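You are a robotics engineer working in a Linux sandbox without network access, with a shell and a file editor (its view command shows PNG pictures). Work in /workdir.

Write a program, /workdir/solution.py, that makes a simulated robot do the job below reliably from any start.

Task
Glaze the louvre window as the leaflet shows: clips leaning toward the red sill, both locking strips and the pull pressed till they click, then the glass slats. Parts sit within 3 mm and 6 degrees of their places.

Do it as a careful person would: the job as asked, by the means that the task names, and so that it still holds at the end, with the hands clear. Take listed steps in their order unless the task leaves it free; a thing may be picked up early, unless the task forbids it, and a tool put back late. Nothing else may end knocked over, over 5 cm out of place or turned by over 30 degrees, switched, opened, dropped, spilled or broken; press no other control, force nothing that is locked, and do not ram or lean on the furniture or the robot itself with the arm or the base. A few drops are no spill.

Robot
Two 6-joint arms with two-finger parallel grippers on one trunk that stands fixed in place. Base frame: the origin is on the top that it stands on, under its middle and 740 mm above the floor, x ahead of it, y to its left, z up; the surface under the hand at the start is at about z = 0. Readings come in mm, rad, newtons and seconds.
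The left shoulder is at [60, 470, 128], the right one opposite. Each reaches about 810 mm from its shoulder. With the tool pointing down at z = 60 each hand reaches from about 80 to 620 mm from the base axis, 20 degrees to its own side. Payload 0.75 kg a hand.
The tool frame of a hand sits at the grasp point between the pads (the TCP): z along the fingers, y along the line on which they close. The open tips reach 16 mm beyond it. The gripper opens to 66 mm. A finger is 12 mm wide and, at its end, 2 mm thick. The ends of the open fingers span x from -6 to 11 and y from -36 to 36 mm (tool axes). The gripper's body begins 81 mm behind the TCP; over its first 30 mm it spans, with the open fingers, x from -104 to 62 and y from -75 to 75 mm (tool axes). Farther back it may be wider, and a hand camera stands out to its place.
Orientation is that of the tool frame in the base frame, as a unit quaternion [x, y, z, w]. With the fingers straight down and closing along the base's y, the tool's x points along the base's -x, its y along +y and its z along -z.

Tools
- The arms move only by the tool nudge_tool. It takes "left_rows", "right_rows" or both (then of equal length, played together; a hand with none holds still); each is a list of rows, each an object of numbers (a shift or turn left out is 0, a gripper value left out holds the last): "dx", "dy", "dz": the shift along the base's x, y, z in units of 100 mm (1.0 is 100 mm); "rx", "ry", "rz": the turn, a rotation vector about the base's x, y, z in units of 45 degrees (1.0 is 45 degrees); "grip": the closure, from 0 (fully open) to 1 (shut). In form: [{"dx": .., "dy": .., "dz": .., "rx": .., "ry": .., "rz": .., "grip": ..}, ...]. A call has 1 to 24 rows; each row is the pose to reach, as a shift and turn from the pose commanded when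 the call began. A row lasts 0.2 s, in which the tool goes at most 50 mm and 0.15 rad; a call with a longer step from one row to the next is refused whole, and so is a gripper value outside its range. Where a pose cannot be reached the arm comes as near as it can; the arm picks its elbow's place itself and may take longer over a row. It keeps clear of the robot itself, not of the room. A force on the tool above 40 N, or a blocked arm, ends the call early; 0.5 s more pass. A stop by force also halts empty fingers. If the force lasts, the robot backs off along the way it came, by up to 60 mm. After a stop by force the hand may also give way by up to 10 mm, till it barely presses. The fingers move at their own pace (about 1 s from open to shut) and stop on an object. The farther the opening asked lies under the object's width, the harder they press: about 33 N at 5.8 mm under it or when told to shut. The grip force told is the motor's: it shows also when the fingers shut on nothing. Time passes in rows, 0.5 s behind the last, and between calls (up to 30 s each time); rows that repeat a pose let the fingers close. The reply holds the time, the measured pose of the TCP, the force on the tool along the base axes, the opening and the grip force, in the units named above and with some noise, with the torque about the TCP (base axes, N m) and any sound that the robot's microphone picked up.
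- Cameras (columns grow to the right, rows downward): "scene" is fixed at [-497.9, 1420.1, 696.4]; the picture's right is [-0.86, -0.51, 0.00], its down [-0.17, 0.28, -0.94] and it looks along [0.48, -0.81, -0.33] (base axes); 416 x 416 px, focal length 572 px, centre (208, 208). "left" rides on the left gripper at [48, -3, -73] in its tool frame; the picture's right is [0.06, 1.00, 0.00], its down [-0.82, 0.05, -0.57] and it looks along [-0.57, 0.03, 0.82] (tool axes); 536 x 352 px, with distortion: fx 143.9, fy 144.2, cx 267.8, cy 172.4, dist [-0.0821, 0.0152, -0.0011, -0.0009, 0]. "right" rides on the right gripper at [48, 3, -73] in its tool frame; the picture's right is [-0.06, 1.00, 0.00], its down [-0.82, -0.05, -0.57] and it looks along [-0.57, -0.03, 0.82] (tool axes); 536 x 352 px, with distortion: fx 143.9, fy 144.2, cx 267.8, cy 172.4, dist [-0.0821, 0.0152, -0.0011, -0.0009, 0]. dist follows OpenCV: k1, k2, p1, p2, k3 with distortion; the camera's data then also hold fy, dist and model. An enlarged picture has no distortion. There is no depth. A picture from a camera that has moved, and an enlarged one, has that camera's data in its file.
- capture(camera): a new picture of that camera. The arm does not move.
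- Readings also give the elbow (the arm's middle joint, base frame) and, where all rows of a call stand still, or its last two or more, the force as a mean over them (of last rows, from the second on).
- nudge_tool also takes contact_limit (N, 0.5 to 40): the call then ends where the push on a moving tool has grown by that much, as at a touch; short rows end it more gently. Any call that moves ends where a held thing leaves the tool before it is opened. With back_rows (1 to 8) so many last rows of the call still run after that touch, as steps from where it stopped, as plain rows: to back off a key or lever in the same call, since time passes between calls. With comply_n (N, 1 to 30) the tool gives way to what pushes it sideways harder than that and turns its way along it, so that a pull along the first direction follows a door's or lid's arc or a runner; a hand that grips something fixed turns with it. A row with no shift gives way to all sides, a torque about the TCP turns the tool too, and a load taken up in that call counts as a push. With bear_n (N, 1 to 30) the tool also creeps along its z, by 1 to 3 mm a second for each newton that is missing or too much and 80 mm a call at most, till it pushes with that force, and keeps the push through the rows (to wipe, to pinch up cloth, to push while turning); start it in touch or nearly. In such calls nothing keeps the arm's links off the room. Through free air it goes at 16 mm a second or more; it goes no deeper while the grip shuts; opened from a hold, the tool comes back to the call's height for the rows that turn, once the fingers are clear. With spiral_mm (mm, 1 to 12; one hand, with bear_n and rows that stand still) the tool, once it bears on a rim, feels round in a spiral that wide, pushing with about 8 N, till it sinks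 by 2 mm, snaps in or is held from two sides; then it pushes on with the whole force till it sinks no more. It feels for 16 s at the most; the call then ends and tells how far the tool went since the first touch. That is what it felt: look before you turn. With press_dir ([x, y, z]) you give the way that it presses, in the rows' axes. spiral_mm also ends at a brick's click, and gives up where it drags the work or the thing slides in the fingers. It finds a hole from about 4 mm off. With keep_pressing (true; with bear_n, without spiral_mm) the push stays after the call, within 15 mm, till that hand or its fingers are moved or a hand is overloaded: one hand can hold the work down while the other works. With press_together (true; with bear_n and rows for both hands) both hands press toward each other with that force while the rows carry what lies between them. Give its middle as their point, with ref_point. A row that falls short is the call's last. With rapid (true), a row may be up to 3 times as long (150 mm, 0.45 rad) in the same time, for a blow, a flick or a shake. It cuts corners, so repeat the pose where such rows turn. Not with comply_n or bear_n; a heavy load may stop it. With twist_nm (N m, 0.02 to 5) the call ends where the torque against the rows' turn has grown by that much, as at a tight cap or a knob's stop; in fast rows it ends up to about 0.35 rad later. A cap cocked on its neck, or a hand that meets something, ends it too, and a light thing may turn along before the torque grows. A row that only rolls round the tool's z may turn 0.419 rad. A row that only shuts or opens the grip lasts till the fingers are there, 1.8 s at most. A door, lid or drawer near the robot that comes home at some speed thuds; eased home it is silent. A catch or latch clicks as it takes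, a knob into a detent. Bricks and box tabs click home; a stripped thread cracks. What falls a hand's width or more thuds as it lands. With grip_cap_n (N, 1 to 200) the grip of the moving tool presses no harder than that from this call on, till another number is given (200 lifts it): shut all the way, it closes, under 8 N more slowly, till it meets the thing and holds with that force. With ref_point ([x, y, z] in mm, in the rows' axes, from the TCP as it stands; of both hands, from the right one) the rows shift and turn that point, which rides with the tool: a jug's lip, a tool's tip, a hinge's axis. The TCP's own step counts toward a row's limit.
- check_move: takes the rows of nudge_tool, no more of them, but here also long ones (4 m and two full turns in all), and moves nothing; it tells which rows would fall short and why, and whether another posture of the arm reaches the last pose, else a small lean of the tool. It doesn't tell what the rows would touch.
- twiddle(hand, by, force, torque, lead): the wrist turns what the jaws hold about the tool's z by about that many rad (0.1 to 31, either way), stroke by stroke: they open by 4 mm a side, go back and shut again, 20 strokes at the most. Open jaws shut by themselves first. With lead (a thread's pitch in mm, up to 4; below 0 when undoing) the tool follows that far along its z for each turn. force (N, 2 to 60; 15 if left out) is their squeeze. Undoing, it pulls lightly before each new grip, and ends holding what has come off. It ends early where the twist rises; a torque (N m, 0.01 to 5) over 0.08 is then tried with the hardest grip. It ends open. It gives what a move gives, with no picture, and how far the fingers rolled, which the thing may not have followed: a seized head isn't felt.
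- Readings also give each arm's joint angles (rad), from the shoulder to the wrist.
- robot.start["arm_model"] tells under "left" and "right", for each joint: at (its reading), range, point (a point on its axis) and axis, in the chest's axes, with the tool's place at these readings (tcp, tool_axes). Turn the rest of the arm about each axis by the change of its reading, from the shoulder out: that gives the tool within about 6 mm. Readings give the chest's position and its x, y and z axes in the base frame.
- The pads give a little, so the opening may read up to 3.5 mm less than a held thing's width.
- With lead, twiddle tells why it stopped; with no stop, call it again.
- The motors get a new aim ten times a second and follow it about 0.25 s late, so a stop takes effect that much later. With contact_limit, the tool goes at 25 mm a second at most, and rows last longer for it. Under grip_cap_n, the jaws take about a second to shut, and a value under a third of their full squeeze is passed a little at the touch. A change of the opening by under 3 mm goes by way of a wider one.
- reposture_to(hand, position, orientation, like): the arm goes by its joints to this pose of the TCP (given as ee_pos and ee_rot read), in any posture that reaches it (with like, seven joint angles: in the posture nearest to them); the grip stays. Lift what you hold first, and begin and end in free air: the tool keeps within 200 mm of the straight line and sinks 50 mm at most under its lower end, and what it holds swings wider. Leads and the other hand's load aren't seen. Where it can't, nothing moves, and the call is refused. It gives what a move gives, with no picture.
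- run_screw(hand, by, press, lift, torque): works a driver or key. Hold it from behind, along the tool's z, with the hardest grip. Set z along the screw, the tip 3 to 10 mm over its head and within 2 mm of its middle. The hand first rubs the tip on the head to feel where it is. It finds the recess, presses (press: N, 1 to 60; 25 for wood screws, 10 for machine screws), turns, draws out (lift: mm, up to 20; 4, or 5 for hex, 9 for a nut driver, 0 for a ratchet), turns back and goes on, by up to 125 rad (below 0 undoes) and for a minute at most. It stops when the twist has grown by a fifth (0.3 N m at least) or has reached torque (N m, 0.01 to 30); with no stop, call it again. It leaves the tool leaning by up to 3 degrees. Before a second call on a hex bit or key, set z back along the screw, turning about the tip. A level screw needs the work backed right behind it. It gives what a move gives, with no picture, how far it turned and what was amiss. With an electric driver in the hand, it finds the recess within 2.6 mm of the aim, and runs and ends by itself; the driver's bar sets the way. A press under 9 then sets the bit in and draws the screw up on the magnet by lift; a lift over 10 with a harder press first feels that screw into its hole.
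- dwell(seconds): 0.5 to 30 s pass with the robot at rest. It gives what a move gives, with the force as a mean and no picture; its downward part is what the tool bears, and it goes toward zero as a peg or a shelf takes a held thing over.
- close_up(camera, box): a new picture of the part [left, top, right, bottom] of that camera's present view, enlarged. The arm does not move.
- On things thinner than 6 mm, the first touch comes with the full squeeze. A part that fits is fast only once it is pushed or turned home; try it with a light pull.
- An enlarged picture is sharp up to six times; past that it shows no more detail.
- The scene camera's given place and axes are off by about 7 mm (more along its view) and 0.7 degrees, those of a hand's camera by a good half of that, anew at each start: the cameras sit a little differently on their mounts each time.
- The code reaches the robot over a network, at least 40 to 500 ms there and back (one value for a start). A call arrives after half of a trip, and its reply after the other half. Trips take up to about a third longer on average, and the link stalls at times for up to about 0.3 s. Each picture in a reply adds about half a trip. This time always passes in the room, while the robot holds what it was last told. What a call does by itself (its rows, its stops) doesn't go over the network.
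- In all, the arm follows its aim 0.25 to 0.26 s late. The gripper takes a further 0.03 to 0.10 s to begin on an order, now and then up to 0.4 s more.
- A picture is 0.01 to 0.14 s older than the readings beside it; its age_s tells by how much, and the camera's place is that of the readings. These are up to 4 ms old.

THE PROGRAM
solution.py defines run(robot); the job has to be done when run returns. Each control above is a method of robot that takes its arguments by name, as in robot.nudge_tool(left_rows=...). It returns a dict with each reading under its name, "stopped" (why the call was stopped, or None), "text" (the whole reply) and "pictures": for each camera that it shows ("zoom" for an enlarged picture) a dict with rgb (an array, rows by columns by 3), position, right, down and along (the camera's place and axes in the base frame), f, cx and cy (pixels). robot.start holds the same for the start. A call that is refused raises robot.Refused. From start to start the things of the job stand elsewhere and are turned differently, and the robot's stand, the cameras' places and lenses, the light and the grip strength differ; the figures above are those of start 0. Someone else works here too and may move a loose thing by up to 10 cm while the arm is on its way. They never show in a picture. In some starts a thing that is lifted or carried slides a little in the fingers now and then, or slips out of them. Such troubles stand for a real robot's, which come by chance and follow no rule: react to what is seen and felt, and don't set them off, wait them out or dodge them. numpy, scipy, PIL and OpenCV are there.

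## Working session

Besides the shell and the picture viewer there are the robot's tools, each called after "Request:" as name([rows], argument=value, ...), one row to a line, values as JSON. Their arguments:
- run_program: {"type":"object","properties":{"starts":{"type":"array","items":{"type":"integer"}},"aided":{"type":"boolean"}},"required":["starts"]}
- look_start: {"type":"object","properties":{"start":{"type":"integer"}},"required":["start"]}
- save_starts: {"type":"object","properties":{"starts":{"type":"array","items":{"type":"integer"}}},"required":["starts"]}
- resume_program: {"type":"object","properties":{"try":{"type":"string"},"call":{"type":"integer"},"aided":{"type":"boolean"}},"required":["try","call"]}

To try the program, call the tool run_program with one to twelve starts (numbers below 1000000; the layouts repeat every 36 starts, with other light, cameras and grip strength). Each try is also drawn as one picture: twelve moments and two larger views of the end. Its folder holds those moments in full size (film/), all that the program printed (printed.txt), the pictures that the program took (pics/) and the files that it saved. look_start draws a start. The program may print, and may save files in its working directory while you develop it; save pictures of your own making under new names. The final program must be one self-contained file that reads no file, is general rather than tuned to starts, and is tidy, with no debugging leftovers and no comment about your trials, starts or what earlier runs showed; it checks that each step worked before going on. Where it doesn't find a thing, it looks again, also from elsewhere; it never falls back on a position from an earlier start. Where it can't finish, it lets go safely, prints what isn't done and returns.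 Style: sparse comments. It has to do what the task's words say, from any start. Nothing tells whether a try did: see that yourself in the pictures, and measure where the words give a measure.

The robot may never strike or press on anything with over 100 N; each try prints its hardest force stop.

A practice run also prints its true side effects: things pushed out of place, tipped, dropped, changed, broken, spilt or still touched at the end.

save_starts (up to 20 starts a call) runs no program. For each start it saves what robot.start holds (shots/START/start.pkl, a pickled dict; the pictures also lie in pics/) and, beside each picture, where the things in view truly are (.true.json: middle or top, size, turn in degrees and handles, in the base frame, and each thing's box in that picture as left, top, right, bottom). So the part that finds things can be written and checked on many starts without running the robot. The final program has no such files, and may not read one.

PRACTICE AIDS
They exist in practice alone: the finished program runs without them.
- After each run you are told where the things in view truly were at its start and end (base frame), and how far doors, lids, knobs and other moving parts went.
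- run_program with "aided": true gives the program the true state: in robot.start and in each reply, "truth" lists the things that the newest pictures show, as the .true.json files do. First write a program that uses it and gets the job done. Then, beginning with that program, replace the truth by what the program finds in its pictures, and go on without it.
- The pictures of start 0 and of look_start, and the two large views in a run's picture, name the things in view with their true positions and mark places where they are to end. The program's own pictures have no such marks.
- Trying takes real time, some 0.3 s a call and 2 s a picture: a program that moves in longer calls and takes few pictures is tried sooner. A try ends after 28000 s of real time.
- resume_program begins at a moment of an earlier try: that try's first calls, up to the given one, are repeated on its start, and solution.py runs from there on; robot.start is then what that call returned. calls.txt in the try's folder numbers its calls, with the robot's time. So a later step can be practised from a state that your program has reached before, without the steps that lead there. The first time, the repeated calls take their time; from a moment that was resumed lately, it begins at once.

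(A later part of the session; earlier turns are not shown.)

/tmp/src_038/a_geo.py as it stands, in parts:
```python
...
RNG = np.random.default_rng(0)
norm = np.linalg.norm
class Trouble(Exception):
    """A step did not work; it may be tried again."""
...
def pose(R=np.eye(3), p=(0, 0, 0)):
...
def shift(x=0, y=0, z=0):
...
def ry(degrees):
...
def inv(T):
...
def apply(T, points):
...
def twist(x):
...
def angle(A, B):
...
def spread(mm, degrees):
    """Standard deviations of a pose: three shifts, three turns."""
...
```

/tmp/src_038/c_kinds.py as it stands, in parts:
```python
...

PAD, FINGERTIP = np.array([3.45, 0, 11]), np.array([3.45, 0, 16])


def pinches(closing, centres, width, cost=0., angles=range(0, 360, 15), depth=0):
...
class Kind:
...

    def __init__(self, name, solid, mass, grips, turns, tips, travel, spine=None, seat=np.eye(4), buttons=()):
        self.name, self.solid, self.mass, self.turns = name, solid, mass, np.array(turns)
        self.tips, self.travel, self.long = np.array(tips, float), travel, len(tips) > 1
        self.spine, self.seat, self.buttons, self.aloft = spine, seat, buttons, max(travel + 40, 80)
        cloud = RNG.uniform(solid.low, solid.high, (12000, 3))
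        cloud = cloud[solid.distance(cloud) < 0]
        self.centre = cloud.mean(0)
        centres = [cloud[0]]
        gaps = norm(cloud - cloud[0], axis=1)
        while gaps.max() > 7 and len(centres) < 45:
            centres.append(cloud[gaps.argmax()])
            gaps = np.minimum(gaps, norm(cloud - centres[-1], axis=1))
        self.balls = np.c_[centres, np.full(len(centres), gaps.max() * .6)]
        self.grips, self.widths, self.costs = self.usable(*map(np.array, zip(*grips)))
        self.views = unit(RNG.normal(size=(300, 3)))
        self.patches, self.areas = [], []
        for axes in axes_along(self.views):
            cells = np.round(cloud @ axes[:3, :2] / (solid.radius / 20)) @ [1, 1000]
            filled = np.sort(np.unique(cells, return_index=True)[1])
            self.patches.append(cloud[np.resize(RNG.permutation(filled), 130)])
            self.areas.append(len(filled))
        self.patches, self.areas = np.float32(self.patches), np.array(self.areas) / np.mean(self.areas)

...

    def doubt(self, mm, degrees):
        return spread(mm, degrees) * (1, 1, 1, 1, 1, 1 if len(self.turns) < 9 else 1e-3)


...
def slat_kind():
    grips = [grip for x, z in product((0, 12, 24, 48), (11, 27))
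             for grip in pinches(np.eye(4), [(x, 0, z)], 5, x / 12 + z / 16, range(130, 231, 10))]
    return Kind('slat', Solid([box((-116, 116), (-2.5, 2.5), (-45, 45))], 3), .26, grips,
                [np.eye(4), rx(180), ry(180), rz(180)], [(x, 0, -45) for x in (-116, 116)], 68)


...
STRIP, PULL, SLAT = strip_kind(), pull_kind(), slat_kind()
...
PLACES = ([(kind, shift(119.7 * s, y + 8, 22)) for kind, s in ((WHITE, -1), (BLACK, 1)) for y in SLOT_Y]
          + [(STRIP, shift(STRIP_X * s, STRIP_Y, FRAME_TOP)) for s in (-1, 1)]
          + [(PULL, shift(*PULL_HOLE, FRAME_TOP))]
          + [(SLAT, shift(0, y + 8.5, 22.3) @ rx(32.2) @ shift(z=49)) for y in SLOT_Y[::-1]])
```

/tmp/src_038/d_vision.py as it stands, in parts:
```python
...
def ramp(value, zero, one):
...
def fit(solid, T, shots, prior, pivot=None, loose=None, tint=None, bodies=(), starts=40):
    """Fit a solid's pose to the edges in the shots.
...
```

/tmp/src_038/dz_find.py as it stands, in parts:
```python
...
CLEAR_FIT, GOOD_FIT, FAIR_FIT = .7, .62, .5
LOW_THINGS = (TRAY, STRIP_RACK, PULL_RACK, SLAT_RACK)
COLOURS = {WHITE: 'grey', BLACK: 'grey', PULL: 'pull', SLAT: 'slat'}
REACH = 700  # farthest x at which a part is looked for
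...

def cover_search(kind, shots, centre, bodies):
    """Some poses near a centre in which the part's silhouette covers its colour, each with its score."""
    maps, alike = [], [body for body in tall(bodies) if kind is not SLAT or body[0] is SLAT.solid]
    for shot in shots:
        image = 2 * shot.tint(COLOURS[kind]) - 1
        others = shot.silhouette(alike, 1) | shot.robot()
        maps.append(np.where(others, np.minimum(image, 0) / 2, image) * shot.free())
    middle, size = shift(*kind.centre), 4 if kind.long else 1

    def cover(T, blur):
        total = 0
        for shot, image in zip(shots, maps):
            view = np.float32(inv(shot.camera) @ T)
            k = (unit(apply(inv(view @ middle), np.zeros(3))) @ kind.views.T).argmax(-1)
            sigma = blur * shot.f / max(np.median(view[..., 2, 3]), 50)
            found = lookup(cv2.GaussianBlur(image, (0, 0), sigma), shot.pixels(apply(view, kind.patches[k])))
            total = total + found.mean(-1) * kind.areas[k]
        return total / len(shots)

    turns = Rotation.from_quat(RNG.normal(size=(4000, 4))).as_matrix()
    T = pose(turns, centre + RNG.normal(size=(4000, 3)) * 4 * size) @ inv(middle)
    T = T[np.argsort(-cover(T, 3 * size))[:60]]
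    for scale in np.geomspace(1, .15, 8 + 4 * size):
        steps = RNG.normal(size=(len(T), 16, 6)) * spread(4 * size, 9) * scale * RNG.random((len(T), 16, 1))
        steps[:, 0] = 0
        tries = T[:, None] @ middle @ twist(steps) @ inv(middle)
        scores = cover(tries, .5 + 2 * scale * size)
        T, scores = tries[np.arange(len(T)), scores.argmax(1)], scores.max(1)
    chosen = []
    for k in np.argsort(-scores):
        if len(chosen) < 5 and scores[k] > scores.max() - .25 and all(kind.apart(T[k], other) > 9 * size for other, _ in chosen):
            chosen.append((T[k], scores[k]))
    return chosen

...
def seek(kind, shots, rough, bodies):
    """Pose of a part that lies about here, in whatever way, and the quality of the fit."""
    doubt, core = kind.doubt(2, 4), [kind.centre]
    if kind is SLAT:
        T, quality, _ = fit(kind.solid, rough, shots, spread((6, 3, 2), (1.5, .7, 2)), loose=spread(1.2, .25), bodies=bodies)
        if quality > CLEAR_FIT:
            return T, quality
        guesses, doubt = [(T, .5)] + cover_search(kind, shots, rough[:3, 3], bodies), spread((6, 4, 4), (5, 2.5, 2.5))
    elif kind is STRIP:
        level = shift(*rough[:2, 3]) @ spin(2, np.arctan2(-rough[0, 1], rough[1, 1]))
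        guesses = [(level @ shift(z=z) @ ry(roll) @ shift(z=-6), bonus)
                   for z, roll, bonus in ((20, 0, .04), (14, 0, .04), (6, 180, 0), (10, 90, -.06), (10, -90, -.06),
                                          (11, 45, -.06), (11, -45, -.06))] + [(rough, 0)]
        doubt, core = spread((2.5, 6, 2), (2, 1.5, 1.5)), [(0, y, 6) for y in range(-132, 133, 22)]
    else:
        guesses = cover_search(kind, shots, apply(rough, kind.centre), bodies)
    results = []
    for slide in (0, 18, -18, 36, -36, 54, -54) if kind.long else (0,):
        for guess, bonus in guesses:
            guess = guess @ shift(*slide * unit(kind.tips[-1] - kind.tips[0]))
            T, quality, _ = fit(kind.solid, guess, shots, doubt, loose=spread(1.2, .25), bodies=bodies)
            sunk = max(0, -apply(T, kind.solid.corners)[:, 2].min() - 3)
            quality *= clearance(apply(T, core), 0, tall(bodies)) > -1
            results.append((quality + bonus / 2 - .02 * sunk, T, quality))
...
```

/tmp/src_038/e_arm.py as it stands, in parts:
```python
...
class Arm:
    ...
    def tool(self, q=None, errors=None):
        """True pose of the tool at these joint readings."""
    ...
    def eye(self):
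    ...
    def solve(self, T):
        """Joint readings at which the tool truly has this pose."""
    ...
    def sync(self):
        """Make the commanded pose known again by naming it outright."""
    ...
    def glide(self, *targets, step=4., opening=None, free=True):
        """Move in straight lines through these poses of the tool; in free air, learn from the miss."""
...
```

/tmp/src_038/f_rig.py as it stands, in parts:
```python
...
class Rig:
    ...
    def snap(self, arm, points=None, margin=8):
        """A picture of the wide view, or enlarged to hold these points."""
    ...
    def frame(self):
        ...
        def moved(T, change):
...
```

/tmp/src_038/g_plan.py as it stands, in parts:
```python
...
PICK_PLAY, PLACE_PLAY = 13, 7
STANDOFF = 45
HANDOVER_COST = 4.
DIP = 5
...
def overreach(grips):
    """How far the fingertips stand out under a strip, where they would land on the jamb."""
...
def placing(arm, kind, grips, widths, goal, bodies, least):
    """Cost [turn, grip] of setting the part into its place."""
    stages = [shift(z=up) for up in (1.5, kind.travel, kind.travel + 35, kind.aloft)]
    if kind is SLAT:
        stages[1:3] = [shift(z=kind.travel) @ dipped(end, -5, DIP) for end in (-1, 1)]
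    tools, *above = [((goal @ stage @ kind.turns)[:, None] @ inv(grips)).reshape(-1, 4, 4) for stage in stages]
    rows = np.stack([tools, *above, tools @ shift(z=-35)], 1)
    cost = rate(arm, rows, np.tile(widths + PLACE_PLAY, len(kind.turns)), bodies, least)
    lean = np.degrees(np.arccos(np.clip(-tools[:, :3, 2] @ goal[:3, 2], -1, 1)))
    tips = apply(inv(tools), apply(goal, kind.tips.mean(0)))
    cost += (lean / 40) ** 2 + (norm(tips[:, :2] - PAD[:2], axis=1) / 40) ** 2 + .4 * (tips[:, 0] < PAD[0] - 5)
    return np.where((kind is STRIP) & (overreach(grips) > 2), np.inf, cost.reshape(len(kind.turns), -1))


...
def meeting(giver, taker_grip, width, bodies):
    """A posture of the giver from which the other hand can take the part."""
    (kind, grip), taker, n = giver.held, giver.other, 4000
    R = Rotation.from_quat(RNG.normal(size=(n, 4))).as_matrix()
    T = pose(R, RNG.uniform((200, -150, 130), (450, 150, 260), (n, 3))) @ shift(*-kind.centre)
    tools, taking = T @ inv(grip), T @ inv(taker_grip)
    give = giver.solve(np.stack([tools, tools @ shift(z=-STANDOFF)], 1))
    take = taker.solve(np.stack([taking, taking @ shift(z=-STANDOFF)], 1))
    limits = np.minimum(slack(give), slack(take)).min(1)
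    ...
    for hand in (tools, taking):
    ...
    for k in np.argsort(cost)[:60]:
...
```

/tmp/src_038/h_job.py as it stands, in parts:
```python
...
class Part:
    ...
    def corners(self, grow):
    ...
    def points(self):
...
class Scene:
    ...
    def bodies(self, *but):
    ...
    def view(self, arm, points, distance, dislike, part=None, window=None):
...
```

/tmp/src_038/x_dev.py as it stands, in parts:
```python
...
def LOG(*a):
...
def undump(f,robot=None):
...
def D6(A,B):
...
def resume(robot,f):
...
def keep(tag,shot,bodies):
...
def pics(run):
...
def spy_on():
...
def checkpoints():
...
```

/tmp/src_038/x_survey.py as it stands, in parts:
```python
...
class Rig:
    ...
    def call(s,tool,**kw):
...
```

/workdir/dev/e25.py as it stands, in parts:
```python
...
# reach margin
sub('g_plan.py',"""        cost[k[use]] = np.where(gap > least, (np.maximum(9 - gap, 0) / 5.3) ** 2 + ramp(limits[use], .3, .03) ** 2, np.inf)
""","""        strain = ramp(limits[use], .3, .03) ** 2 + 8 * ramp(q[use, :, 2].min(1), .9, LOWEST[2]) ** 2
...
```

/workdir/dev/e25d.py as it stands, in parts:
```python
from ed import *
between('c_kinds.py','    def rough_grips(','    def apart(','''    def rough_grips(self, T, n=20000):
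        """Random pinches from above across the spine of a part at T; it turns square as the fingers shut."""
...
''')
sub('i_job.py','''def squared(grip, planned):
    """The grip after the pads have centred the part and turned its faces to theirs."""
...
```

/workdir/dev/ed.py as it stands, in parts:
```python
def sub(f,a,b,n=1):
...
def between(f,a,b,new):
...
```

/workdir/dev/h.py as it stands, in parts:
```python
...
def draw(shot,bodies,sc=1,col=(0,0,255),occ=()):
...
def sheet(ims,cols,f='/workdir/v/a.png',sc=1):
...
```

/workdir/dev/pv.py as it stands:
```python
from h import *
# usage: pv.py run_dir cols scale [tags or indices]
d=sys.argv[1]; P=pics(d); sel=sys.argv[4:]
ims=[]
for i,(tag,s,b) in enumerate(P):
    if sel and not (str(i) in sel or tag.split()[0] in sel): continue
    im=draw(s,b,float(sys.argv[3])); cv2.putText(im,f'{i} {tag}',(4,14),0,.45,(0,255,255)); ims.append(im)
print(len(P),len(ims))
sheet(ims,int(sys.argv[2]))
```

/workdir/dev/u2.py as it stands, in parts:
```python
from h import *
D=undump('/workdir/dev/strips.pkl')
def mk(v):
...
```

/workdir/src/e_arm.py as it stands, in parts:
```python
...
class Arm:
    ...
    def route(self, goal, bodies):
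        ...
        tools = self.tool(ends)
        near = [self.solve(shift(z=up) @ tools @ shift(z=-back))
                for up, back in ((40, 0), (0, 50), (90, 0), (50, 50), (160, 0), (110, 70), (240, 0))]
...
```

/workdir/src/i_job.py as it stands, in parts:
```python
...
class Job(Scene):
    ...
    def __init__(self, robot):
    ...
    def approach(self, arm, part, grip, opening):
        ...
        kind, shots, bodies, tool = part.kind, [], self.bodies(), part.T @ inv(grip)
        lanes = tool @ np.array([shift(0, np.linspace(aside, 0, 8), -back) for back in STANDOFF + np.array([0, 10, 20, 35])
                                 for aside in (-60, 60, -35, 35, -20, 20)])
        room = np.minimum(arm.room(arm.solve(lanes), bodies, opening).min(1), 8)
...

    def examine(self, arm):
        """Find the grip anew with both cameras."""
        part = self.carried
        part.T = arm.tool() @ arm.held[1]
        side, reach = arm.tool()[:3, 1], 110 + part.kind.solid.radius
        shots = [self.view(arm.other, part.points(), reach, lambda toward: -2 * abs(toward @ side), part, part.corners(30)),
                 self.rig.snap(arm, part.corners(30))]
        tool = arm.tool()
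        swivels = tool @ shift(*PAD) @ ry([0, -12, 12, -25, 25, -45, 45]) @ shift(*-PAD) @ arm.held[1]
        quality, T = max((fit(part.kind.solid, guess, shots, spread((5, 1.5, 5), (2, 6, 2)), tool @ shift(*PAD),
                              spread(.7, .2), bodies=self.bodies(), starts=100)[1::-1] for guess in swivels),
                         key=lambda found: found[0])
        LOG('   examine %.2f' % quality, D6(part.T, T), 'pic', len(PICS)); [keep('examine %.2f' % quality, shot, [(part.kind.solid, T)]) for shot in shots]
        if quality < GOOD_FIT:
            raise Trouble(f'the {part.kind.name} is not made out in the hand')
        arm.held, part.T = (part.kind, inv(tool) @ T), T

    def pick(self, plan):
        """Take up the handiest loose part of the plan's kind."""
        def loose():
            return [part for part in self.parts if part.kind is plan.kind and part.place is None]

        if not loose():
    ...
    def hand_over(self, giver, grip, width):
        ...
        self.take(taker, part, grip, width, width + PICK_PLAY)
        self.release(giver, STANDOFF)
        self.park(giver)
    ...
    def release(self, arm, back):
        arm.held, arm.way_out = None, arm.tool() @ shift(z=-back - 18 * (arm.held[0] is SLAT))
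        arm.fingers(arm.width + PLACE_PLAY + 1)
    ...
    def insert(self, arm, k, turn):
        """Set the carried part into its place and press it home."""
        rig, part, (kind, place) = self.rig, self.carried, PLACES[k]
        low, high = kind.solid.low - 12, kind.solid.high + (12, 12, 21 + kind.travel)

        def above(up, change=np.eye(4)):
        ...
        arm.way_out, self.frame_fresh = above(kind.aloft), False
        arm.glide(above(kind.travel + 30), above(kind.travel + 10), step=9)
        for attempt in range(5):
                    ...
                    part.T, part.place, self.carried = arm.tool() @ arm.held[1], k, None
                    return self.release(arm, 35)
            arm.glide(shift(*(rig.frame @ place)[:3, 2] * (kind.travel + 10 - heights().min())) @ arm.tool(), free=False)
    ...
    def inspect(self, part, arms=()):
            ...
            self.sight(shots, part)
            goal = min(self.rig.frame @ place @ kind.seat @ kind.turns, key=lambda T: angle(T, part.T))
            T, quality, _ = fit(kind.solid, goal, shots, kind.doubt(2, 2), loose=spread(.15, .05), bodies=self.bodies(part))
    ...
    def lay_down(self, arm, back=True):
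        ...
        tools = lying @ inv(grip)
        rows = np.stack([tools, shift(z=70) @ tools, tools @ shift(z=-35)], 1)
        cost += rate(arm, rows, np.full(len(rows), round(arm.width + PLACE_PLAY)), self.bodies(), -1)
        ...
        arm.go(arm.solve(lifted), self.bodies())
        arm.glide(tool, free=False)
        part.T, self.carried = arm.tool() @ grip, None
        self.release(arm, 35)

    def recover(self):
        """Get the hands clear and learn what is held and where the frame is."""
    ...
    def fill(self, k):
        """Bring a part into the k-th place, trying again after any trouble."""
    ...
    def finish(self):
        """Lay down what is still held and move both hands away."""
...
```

```bash
cd /workdir; for s in 176 177 178 179 208 184 181 185 186 190; do echo "== $s"; grep -E '^!!' runs/038_start$s/log.txt | sort | uniq -c | cut -c1-120; done; L=runs/038_start185/log.txt; n=$(grep -n 'mark k11' $L | cut -d: -f1); tail -n +$n $L | cut -c1-170 | head -60; tail -12 $L | cut -c1-170
```

```text
== 176
      1 !!  the white clip had to be moved into the open
== 177
      1 !!  the white clip had to be moved into the open
== 178
      1 !!  the black clip had to be moved into the open
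      1 !!  the frame is not where it was
      1 !!  the white clip had to be moved into the open
== 179
      1 !!  the black clip had to be moved into the open
      1 !!  the white clip had to be moved into the open
== 208
      1 !!  the black clip is not made out in the hand
      1 !!  the right arm stopped: stopped in row 7 (right hand): the held thing left the tool; the commanded pose is no
      1 !!  the white clip had to be moved into the open
== 184
      2 !!  no free path for the right arm
      1 !!  the white clip is not made out in the hand
== 181
      1 !!  the white clip had to be moved into the open
== 185
      1 !!  the black clip had to be moved into the open
      1 !!  the left arm stopped: stopped in row 10 (left hand): the force on the tool passed its limit at 42 N (the rea
      1 !!  the pull had to be moved into the open
     17 !!  the slat is not made out in the hand
== 186
      1 !!  the pull had to be moved into the open
      1 !!  the strip does not sit in its place
      1 !!  the white clip is not made out in the hand
== 190
== mark k11 call 497
> fill #497 t1090 cpu75 11
> pick #497 t1090 cpu75
> locate #497 t1090 cpu75 ('slat', [207.0, 379.0, 55.0])
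   seek slat 0.75 [207.  465.6  52.7] tilt 180 low 7.1 pic 117
   plan 6.0 left [ 24.  -0. -11.] [-0.77  0.    0.64] 5 18
   #505 l approach w18.2 z114.9 miss [1.  0.1 0.3] [-0.3  0.1  0.1] F [ 5.  6. -1.]
   fit approach slat q 0.78 d [ 0.32 -0.64 -1.53] [-0.49 -0.01 -0.24] pic 119
   #507 l grasp w18.2 z77.3 miss [-0.5  0.7 -0. ] [-0.1  0.3 -0. ] F [-0.  1.  4.]
   #508 l settle w18.2 z71.7 miss [0.3 0.7 0.1] [ 0.1  0.  -0.1] F [ 2.  6. -1.]
   #509 l grasp w18.2 z61.1 miss [-0.8 -0.2 -1. ] [-0.1  0.3  0.2] F [1. 3. 2.]
   width 4.5 of 5.0
   #511 l back_off w4.5 z130.7 miss [0.2 0.5 0.2] [ 0.2 -0.  -0.2] F [-2. -0. -8.]
> bring #511 t1127 cpu77
   bring left [3.27]
> insert #511 t1127 cpu77 left 11
   sight left True 0.74 [ 0.3  -1.06  1.02 -0.07 -0.03 -0.03]
   #515 l insert w4.5 z144.5 miss [-1.4 -2.7  6.2] [0.3 0.1 1.1] F [18. -6. -1.]
> watch #515 t1137 cpu78 right ('slat', [496.0, 141.0, 154.0])
   sight left True 0.75 [ 0.5  -0.25  0.16 -0.04 -0.16  0.02]
   sight right True 0.51 [-1.06  0.03  0.7   0.11  0.23  0.14]
   fit check_grip slat q 0.48 d [-2.09  1.81 -3.08] [-1.42  0.22 -1.39] pic 122
   fit check_grip slat q 0.47 d [-3.34  7.77 -5.62] [ 4.18 -4.65 -1.92] pic 124
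!!  the slat is not made out in the hand
> watch #518 t1141 cpu78 right ('slat', [480.0, 139.0, 136.0])
   sight left True 0.73 [ 0.27 -0.17  0.19 -0.06 -0.08  0.02]
   sight right True 0.71 [ 1.81 -2.95 -0.13 -0.33  0.   -0.13]
   fit check_grip slat q 0.38 d [ 0.1  -0.33 -0.17] [-1.31 -0.2  -1.49] pic 126
   fit check_grip slat q 0.55 d [-10.84  -0.21 -11.74] [ 6.51  8.46 -0.65] pic 128
!!  the slat is not made out in the hand
> recover #521 t1146 cpu79
   #523 l back_off w4.5 z160.6 miss [-0.1  0.7 -3.1] [-0.  -0.   0.1] F [-17.   5.  -4.]
   examine 0.45 [12.59  1.99  9.78  1.61 50.36 -0.64] pic 130
!!  the slat is not made out in the hand
> recover #526 t1156 cpu79
   examine 0.51 [ -0.68   1.27 -18.67   3.14 -26.72  -1.88] pic 132
!!  the slat is not made out in the hand
> recover #530 t1162 cpu80
   examine 0.41 [ 2.84  1.19 12.9   0.63  7.89 -0.35] pic 134
!!  the slat is not made out in the hand
> recover #534 t1167 cpu81
   examine 0.41 [ 3.    1.48 12.11  1.53 48.09 -0.52] pic 136
!!  the slat is not made out in the hand
> recover #538 t1174 cpu82
   examine 0.53 [ 2.55  1.78  9.61  1.19 -3.78 -1.92] pic 138
!!  the slat is not made out in the hand
> recover #542 t1180 cpu83
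   examine 0.44 [ 1.33 -0.    6.05  4.01  5.99 -1.08] pic 140
!!  the slat is not made out in the hand
> recover #546 t1187 cpu84
   examine 0.39 [ 2.39  1.33 10.64  1.74 19.23  0.93] pic 142
!!  the slat is not made out in the hand
> recover #550 t1192 cpu85
   examine 0.44 [12.97  1.11 11.89  2.03 46.59 -0.61] pic 144
!!  the slat is not made out in the hand
> recover #554 t1198 cpu85
   examine 0.42 [  5.95   2.97 -11.1    2.57 -27.97  -4.52] pic 146
!!  the slat is not made out in the hand
> recover #558 t1204 cpu86
   examine 0.40 [  0.51   3.44  -9.58   2.49 -23.57  -4.02] pic 148
!!  the slat is not made out in the hand
> recover #574 t1226 cpu90
   examine 0.40 [ 0.86  0.63  9.12  2.79 15.93  0.48] pic 156
!!  the slat is not made out in the hand
> recover #578 t1232 cpu91
   examine 0.40 [  3.81   2.26  -4.29   2.44 -14.72  -3.12] pic 158
!!  the slat is not made out in the hand
> finish #582 t1238 cpu91
> lay_down #582 t1238 cpu91 left
   #586 nudge_tool | stopped in row 10 (left hand): the force on the tool passed its limit at 42 N (the readings are from after the stop); the commanded pose is now the m
!!  the left arm stopped: stopped in row 10 (left hand): the force on the tool passed its limit at 42 N (the readings are from after the stop); the commanded pose is now 
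cpu 91.854634228 mem 305
```

View /workdir/runs/038_start185/film.png

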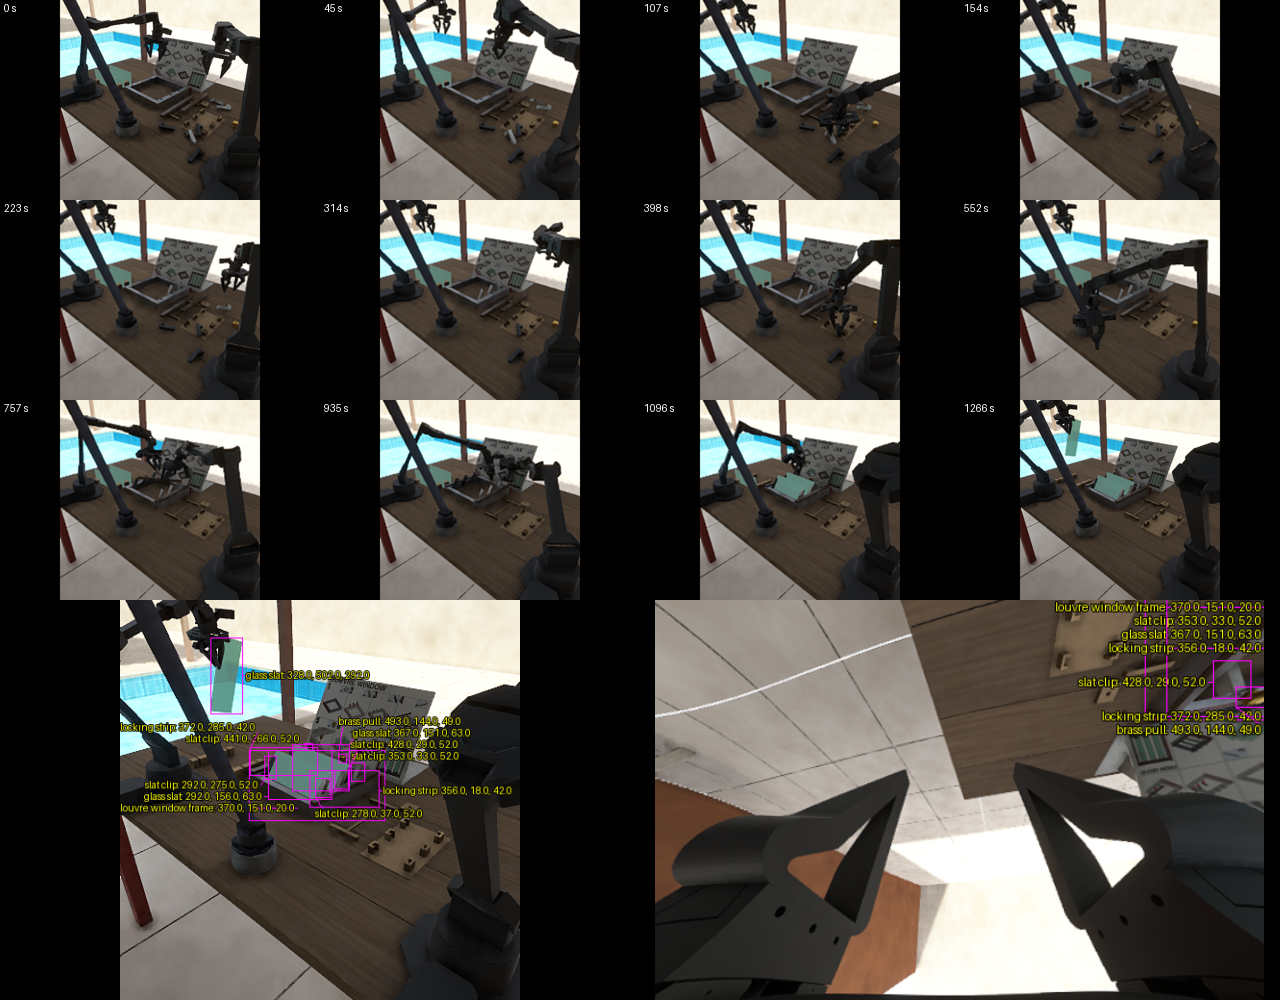

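```bash
cd /workdir; python3 dev/pv.py 038_start185 3 .8 119 120 121 122 123 126 127 130 131; grep -h -A3 'seek slat' runs/03[468]_*/log.txt runs/027*/log.txt | grep plan | awk '{$1="";print}' | sed 's/  */ /g' | cut -d'[' -f2- | sort | uniq -c | sort -rn; grep -A3 'seek slat' runs/038_start185/log.txt | grep plan; grep -E 'check_grip slat|tips' runs/038_start185/log.txt | head -12
```

```text
160 9
     64  0. 0. 27.] [-0. 0. -1.] 5 18
     20  0. 0. 11.] [-0. 0. -1.] 5 18
      8 -0. 0. 27.] [-0.77 0. -0.64] 5 18
      6 -12. 0. 27.] [ 0.77 -0. -0.64] 5 18
      4 -24. 0. 27.] [ 0.77 -0. -0.64] 5 18
      4 -0. 0. 27.] [-0.5 0. -0.87] 5 18
      3 12. 0. 27.] [-0.77 0. -0.64] 5 18
      3 -0. 0. 27.] [-0.17 0. -0.98] 5 18
      3 -0. 0. 11.] [-0.17 0. -0.98] 5 18
      2 24. 0. 27.] [-0.77 0. -0.64] 5 18
      1 -12. 0. 27.] [ 0.34 -0. -0.94] 5 18
      1 -0. 0. 27.] [ 0.5 0. -0.87] 5 18
      1  24. -0. -11.] [-0.77 0. 0.64] 5 18
      1  0. 0. 27.] [-0.34 0. -0.94] 5 18
      1  0. 0. 11.] [-0.64 0. -0.77] 5 18
      1  0. 0. 11.] [-0.34 0. -0.94] 5 18
      1  0. 0. 11.] [ 0.5 0. -0.87] 5 18
      1  0. -0. 27.] [-0.17 0. -0.98] 5 18
      1  0. -0. -11.] [-0.5 0. 0.87] 5 18
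      1  0. -0. -11.] [-0. 0. 1.] 5 18
   plan 0.9 left [-0.  0. 11.] [-0.17  0.   -0.98] 5 18
   plan 2.2 left [  0.  -0. -11.] [-0.5   0.    0.87] 5 18
   plan 6.0 left [ 24.  -0. -11.] [-0.77  0.    0.64] 5 18
   tips [[-1.3, -0.4, 28.3]]
   tips [[-0.0, -1.2, 29.3]]
   tips [[-1.1, -0.5, 29.5]]
   tips [[0.2, -0.8, 33.8]]
   tips [[0.5, 0.2, 31.9]]
   tips [[0.2, -0.5, 32.8]]
   tips [[3.0, 1.1, 16.7], [0.1, 1.0, 20.5]]
   tips [[0.9, 0.1, 3.3], [1.0, 0.1, 1.7]]
   tips [[0.3, -0.1, 14.2], [-0.6, -0.1, 20.5]]
   tips [[-0.0, -0.1, 3.9], [-0.1, -0.1, 3.6]]
   tips [[-0.1, 0.6, 18.8]]
   fit check_grip slat q 0.88 d [ 0.53 -0.17  1.22] [ 0.24 -0.4  -0.07] pic 101
```

View /workdir/v/a.png

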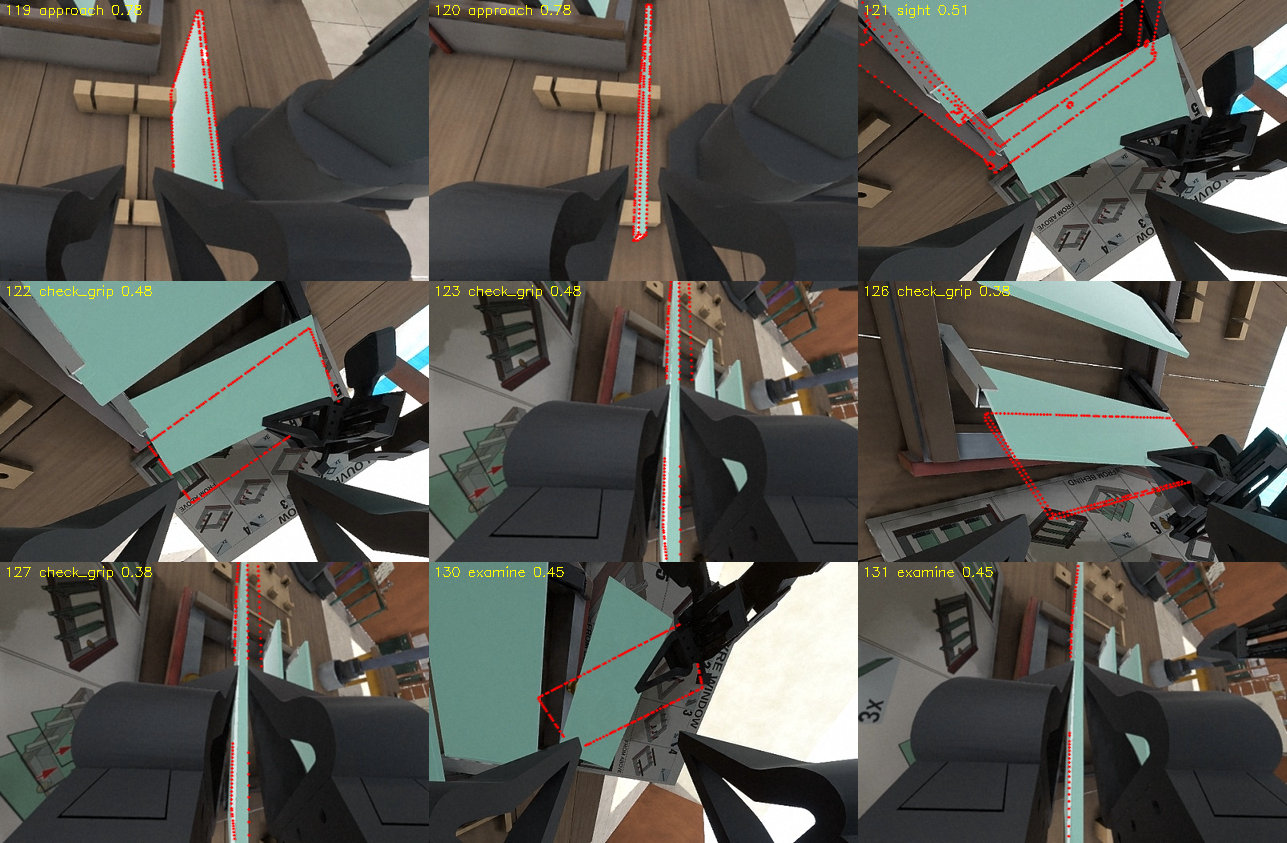

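```bash
cd /workdir; cat > /tmp/e.py <<'EOF'
import sys; sys.path.insert(0,'/workdir/dev')
from ed import *
between('dz_find.py','def cover_search(','    maps, alike','''def cover_search(kind, shots, rough, bodies, normal=None):
    """Some poses near a rough one in which the part's silhouette covers its colour, each with its score.

    With a normal (in the part's axes), it only slides and turns in that plane.
    """
''')
sub('dz_find.py','''    turns = Rotation.from_quat(RNG.normal(size=(4000, 4))).as_matrix()
    T = pose(turns, centre + RNG.normal(size=(4000, 3)) * 4 * size) @ inv(middle)
''','''    def moved(T, shifts, turns):
        if normal is not None:
            shifts, turns = shifts - shifts @ np.outer(normal, normal), turns @ np.outer(normal, normal)
        return T @ middle @ twist(np.concatenate([shifts, turns], -1)) @ inv(middle)

    T = moved(rough, RNG.normal(size=(4000, 3)) * 4 * size, Rotation.from_quat(RNG.normal(size=(4000, 4))).as_rotvec())
''')
sub('dz_find.py','tries = T[:, None] @ middle @ twist(steps) @ inv(middle)','tries = moved(T[:, None], steps[..., :3], steps[..., 3:])')
sub('dz_find.py','cover_search(kind, shots, rough[:3, 3], bodies)','cover_search(kind, shots, rough, bodies)')
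sub('dz_find.py','cover_search(kind, shots, apply(rough, kind.centre), bodies)','cover_search(kind, shots, rough, bodies)')
sub('dz_find.py',"PULL: 'pull', SLAT","STRIP: 'strip', PULL: 'pull', SLAT")
EOF
python3 /tmp/e.py; cat > dev/w2.py <<'EOF'
from h import *
run='038_start185'
job,_=undump(f'/workdir/runs/{run}/k11.pkl'); job.parts=[p for p in job.parts if p.place is not None]
P=pics(run); bodies=job.bodies(); ims=[]
grip0=None
for n in (122,126,130,132,134,136,138,140,144,150):
    shots=[P[n][1],P[n+1][1]]; tool=shots[1].camera@inv(shots[1].arm.mount)
    if grip0 is None:
        G=inv(tool)@P[n][2][0][1]; grip0=min(SLAT.grips[:,None]@SLAT.turns[None].reshape(1,-1,4,4),key=lambda g:0) 
        allg=(SLAT.grips[:,None]@inv(SLAT.turns)).reshape(-1,4,4); grip0=min(allg,key=lambda g:np.abs(apply(g,SLAT.solid.corners)-apply(G,SLAT.solid.corners)).max()); print(apply(inv(grip0),PAD))
    t=time.time()
    res=cover_search(SLAT,shots,tool@grip0,bodies,grip0[1,:3])
    out=[fit(SLAT.solid,g,shots,spread((5,1.5,5),(2,6,2)),tool@shift(*PAD),spread(.7,.2),bodies=bodies,starts=100)[1::-1] for g,_ in res]
    q,T=max(out,key=lambda o:o[0])
    print(n,['%.2f/%.2f'%(s,o[0]) for (_,s),o in zip(res,out)],apply(inv(T)@tool,PAD),(inv(T)@tool)[:3,2],'%.1fs'%(time.time()-t))
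    ims.append(draw(shots[0],[(SLAT.solid,T)]))
sheet(ims,4,sc=.62)
EOF
cd dev; OMP_NUM_THREADS=1 python3 w2.py
```

```text
[ 24.  -0. -11.]
122 ['0.93/0.78'] [-22.87   0.12  37.48] [ 0.86  0.01 -0.52] 0.8s
126 ['0.53/0.69', '0.37/0.41', '0.37/0.34'] [ 28.34   0.21 -33.34] [-0.85  0.01  0.52] 1.1s
130 ['0.96/0.87'] [-24.59   0.64  38.68] [ 0.86 -0.01 -0.51] 0.9s
132 ['0.93/0.88'] [ 25.03   0.4  -37.45] [-0.86 -0.01  0.51] 0.8s
134 ['0.95/0.75'] [ 24.99   0.05 -38.66] [-0.86  0.01  0.51] 0.8s
136 ['1.02/0.77'] [-23.75   0.86  39.76] [ 0.86 -0.02 -0.51] 0.8s
138 ['0.97/0.88'] [ 24.42   0.44 -37.56] [-0.86 -0.01  0.51] 0.8s
140 ['0.88/0.90'] [ 24.6    0.51 -37.81] [-0.86 -0.01  0.51] 0.7s
144 ['0.93/0.85'] [-24.04   0.49  39.04] [ 0.86 -0.01 -0.51] 0.6s
150 ['1.00/0.88'] [-24.07   0.73  38.73] [ 0.86 -0.01 -0.51] 0.7s
```

View /workdir/v/a.png

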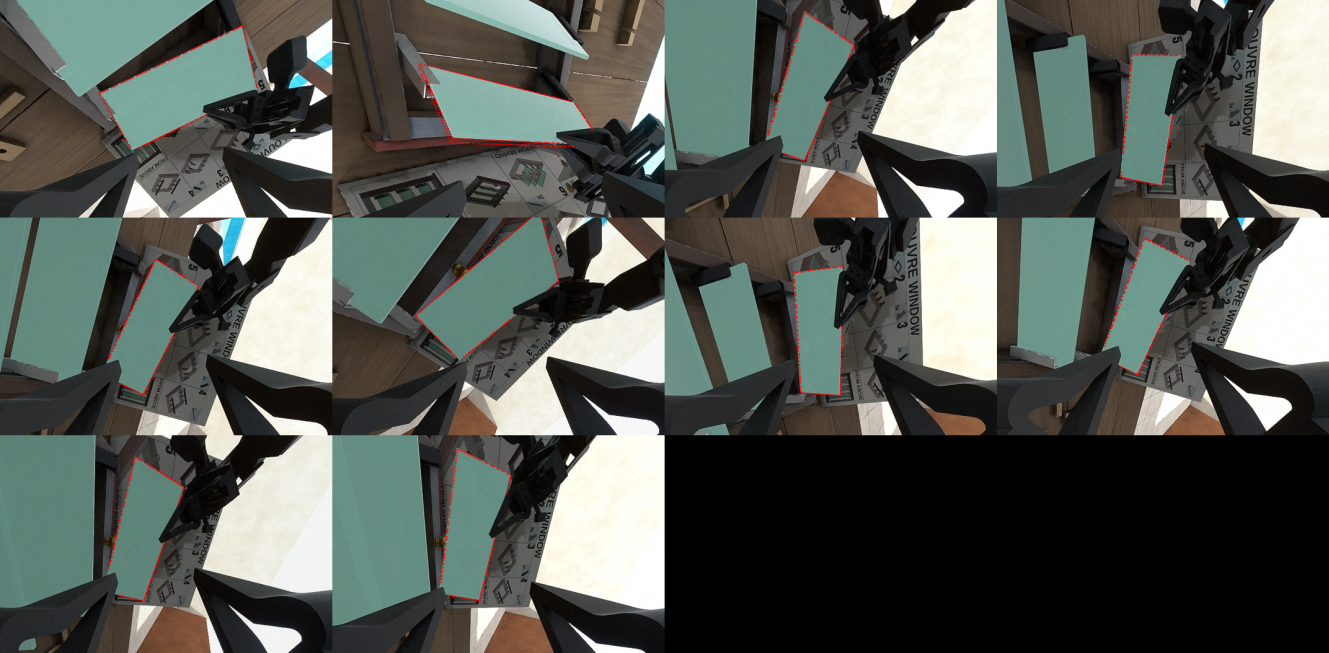

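```bash
cd /workdir; cat > /tmp/e.py <<'EOF'
import sys; sys.path.insert(0,'/workdir/dev')
from ed import *
sub('c_kinds.py','product((0, 12, 24, 48), (11, 27))','product((0, 12, 24, 48), (3, 15, 27))')
sub('c_kinds.py','''    def __init__(self, name, solid, mass, grips, turns, tips, travel, spine=None, seat=np.eye(4), buttons=()):
''','''    def __init__(self, name, solid, mass, grips, turns, tips, travel, spine=None, seat=np.eye(4), buttons=(),
                 standoff=STANDOFF):
''')
sub('c_kinds.py','''        self.spine, self.seat, self.buttons, self.aloft = spine, seat, buttons, max(travel + 40, 80)
''','''        self.spine, self.seat, self.buttons = spine, seat, buttons
        self.standoff, self.aloft = standoff, max(travel + 40, 80)
''')
sub('c_kinds.py','''np.array([3.45, 0, 16])
''','''np.array([3.45, 0, 16])
STANDOFF = 45
''')
sub('c_kinds.py','for x in (-116, 116)], 68)','for x in (-116, 116)], 68, standoff=65)')
sub('g_plan.py','STANDOFF = 45\n','')
sub('g_plan.py','''    give = giver.solve(np.stack([tools, tools @ shift(z=-STANDOFF)], 1))
    take = taker.solve(np.stack([taking, taking @ shift(z=-STANDOFF)], 1))''','''    give = giver.solve(np.stack([tools, tools @ shift(z=-kind.standoff)], 1))
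    take = taker.solve(np.stack([taking, taking @ shift(z=-kind.standoff)], 1))''')
sub('g_plan.py','tools @ shift(z=-35)], 1)','tools @ shift(z=10 - kind.standoff)], 1)')
sub('g_plan.py','''    return np.where((kind is STRIP) & (overreach(grips) > 2), np.inf, cost.reshape(len(kind.turns), -1))
''','''    cost = cost.reshape(len(kind.turns), -1)
    if kind is SLAT:  # held far from its middle, it would swivel
        return cost + 6 * ramp(abs(apply(inv(grips), PAD)[:, 0]), 30, 50)
    return np.where((kind is STRIP) & (overreach(grips) > 2), np.inf, cost)
''')
sub('i_job.py','''        lanes = tool @ np.array([shift(0, np.linspace(aside, 0, 8), -back) for back in STANDOFF + np.array([0, 10, 20, 35])
                                 for aside in (-60, 60, -35, 35, -20, 20)])''','''        lanes = tool @ np.array([shift(0, np.linspace(aside, 0, 8), -kind.standoff - back)
                                 for back in (0, 10, 20, 35) for aside in (-60, 60, -35, 35, -20, 20)])''')
sub('i_job.py','self.release(giver, STANDOFF)','self.release(giver, part.kind.standoff)')
sub('i_job.py','shift(z=-back - 18 * (arm.held[0] is SLAT))','shift(z=-back)')
sub('i_job.py','return self.release(arm, 35)','return self.release(arm, kind.standoff - 10)')
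sub('i_job.py','''        arm.glide(tool, free=False)
        part.T, self.carried = arm.tool() @ grip, None
        self.release(arm, 35)''','''        with suppress(Trouble):  # it may touch down early
            arm.glide(tool, free=False)
        part.T, self.carried = arm.tool() @ grip, None
        self.release(arm, kind.standoff - 10)''')
sub('i_job.py','tools @ shift(z=-35)], 1)','tools @ shift(z=10 - kind.standoff)], 1)')
between('i_job.py','    def examine(self, arm):','    def pick(self','''    def examine(self, arm):
        """Find the grip anew with both cameras; the part may have slid or swivelled between the pads."""
        def best(guesses):
            return max((fit(kind.solid, guess, shots, spread((5, 1.5, 5), (2, 6, 2)), tool @ shift(*PAD), spread(.7, .2),
                            bodies=self.bodies(), starts=100)[1::-1] for guess in guesses), key=lambda found: found[0])

        (kind, grip), part = arm.held, self.carried
        part.T = arm.tool() @ grip
        side, reach = arm.tool()[:3, 1], 110 + kind.solid.radius
        shots = [self.view(arm.other, part.points(), reach, lambda toward: -2 * abs(toward @ side), part, part.corners(40)),
                 self.rig.snap(arm, part.corners(40))]
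        tool = arm.tool()
        quality, T = best(tool @ shift(*PAD) @ ry([0, -12, 12, -25, 25, -45, 45]) @ shift(*-PAD) @ grip)
        if quality < CLEAR_FIT:
            quality, T = best([T] + [guess for guess, _ in cover_search(kind, shots, tool @ grip, self.bodies(), grip[1, :3])])
        LOG('   examine %.2f' % quality, D6(part.T, T), 'pic', len(PICS)); [keep('examine %.2f' % quality, shot, [(part.kind.solid, T)]) for shot in shots]
        if quality < GOOD_FIT:
            raise Trouble(f'the {kind.name} is not made out in the hand')
        part.T = kind.nearest(T, part.T)
        arm.held = kind, inv(tool) @ part.T

''')
sub('c_kinds.py','''    def doubt(self, mm''','''    def nearest(self, A, B):
        """The one of a pose's symmetric twins that is turned least from another pose."""
        return A @ self.turns[angle(A @ self.turns, B).argmin()]

    def doubt(self, mm''')
sub('i_job.py','goal = min(self.rig.frame @ place @ kind.seat @ kind.turns, key=lambda T: angle(T, part.T))','goal = kind.nearest(self.rig.frame @ place @ kind.seat, part.T)')
sub('i_job.py','''        low, high = kind.solid.low - 12, kind.solid.high + (12, 12, 21 + kind.travel)
''','''        hover = kind.aloft if kind is SLAT else kind.travel + 10  # a slat may have slid far in the fingers
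        low, high = kind.solid.low - 12, kind.solid.high + (12, 12, hover + 11)
''')
sub('i_job.py','arm.glide(above(kind.travel + 30), above(kind.travel + 10), step=9)','arm.glide(above(min(hover + 20, kind.aloft)), above(hover), step=9)')
EOF
python3 /tmp/e.py; grep -n STANDOFF src/[a-w]*.py
cat > src/x_tmp.py <<'EOF'
def run(robot):
    spy_on(); checkpoints()
    job=resume(robot,'/workdir/runs/038_start185/k11.pkl')
    job.rig.call('dwell',seconds=.5)
    left=job.arms[0]; part=[p for p in job.parts if p.place is None][0]
    g=min((SLAT.grips[:,None]@inv(SLAT.turns)).reshape(-1,4,4),key=lambda g:norm(apply(inv(g),PAD)-(24,0,-15))+30*norm(inv(g)[:3,2]-(-.77,0,.64))+99*abs(((left.tool()@g)[:3,2]@(job.rig.frame@PLACES[11][1])[:3,2])**2-1))
    left.held,left.planned,job.carried=(SLAT,g),g,part
    for a in job.arms: a.sync()
    try:
        job.recover()
        job.fill(11)
        job.finish(); print('done',job.rig.clicks)
    finally:
        LOG('cpu',time.process_time()); finish()
EOF
./mk.sh x_tmp.py
```

```text
src/c_kinds.py:6:STANDOFF = 45
src/c_kinds.py:23:                 standoff=STANDOFF):
src/g_plan.py:27:    rows = np.stack([tools, tools @ shift(z=-15), tools @ shift(z=-STANDOFF), shift(z=50) @ tools], 1)
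2336 solution.py
```

Request:
resume_program(try="038_start185", call=526)

```text
start 185: the program ran to its end; ended at 1220 s after 28 calls; force stops 0; side effects: none; picture: runs/039_start185/film.png
truly, at the start (base frame, mm): louvre window frame middle [370.0, 151.0, 20.0], turned 87.0 degrees; slat clip middle [494.0, -189.0, 13.0], turned -6.0 degrees; slat clip middle [466.0, -242.0, 13.0], turned -155.0 degrees; slat clip middle [141.0, -245.0, 11.0], turned -38.0 degrees; slat clip middle [65.0, -322.0, 11.0], turned -87.0 degrees; slat clip middle [128.0, -128.0, 11.0], turned 33.0 degrees; slat clip middle [205.0, -253.0, 14.0], turned -50.0 degrees; glass slat middle [205.0, 465.0, 51.0], turned -90.0 degrees; glass slat middle [265.0, 465.0, 51.0], turned -90.0 degrees; glass slat middle [325.0, 465.0, 51.0], turned -90.0 degrees; locking strip middle [305.0, -58.0, 16.0], turned -90.0 degrees; locking strip middle [400.0, -108.0, 16.0], turned -88.0 degrees; brass pull middle [340.0, -356.0, 18.0], turned 57.0 degrees; leaflet middle [641.0, 159.0, 133.0], turned -89.0 degrees
truly, at the end (base frame, mm): louvre window frame middle [370.0, 151.0, 20.0], turned 87.0 degrees; slat clip middle [353.0, 33.0, 52.0], turned 87.0 degrees; slat clip middle [278.0, 37.0, 52.0], turned 87.0 degrees; slat clip middle [428.0, 29.0, 52.0], turned 87.0 degrees; slat clip middle [292.0, 275.0, 52.0], turned 87.0 degrees; slat clip middle [442.0, 266.0, 52.0], turned 87.0 degrees; slat clip middle [367.0, 270.0, 52.0], turned 87.0 degrees; glass slat middle [442.0, 147.0, 63.0], turned -93.0 degrees; glass slat middle [367.0, 151.0, 63.0], turned -93.0 degrees; glass slat middle [292.0, 156.0, 63.0], turned -93.0 degrees; locking strip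 middle [356.0, 18.0, 42.0], turned -93.0 degrees; locking strip middle [372.0, 285.0, 42.0], turned -93.0 degrees; brass pull middle [493.0, 144.0, 49.0], turned 80.0 degrees
done 3
```

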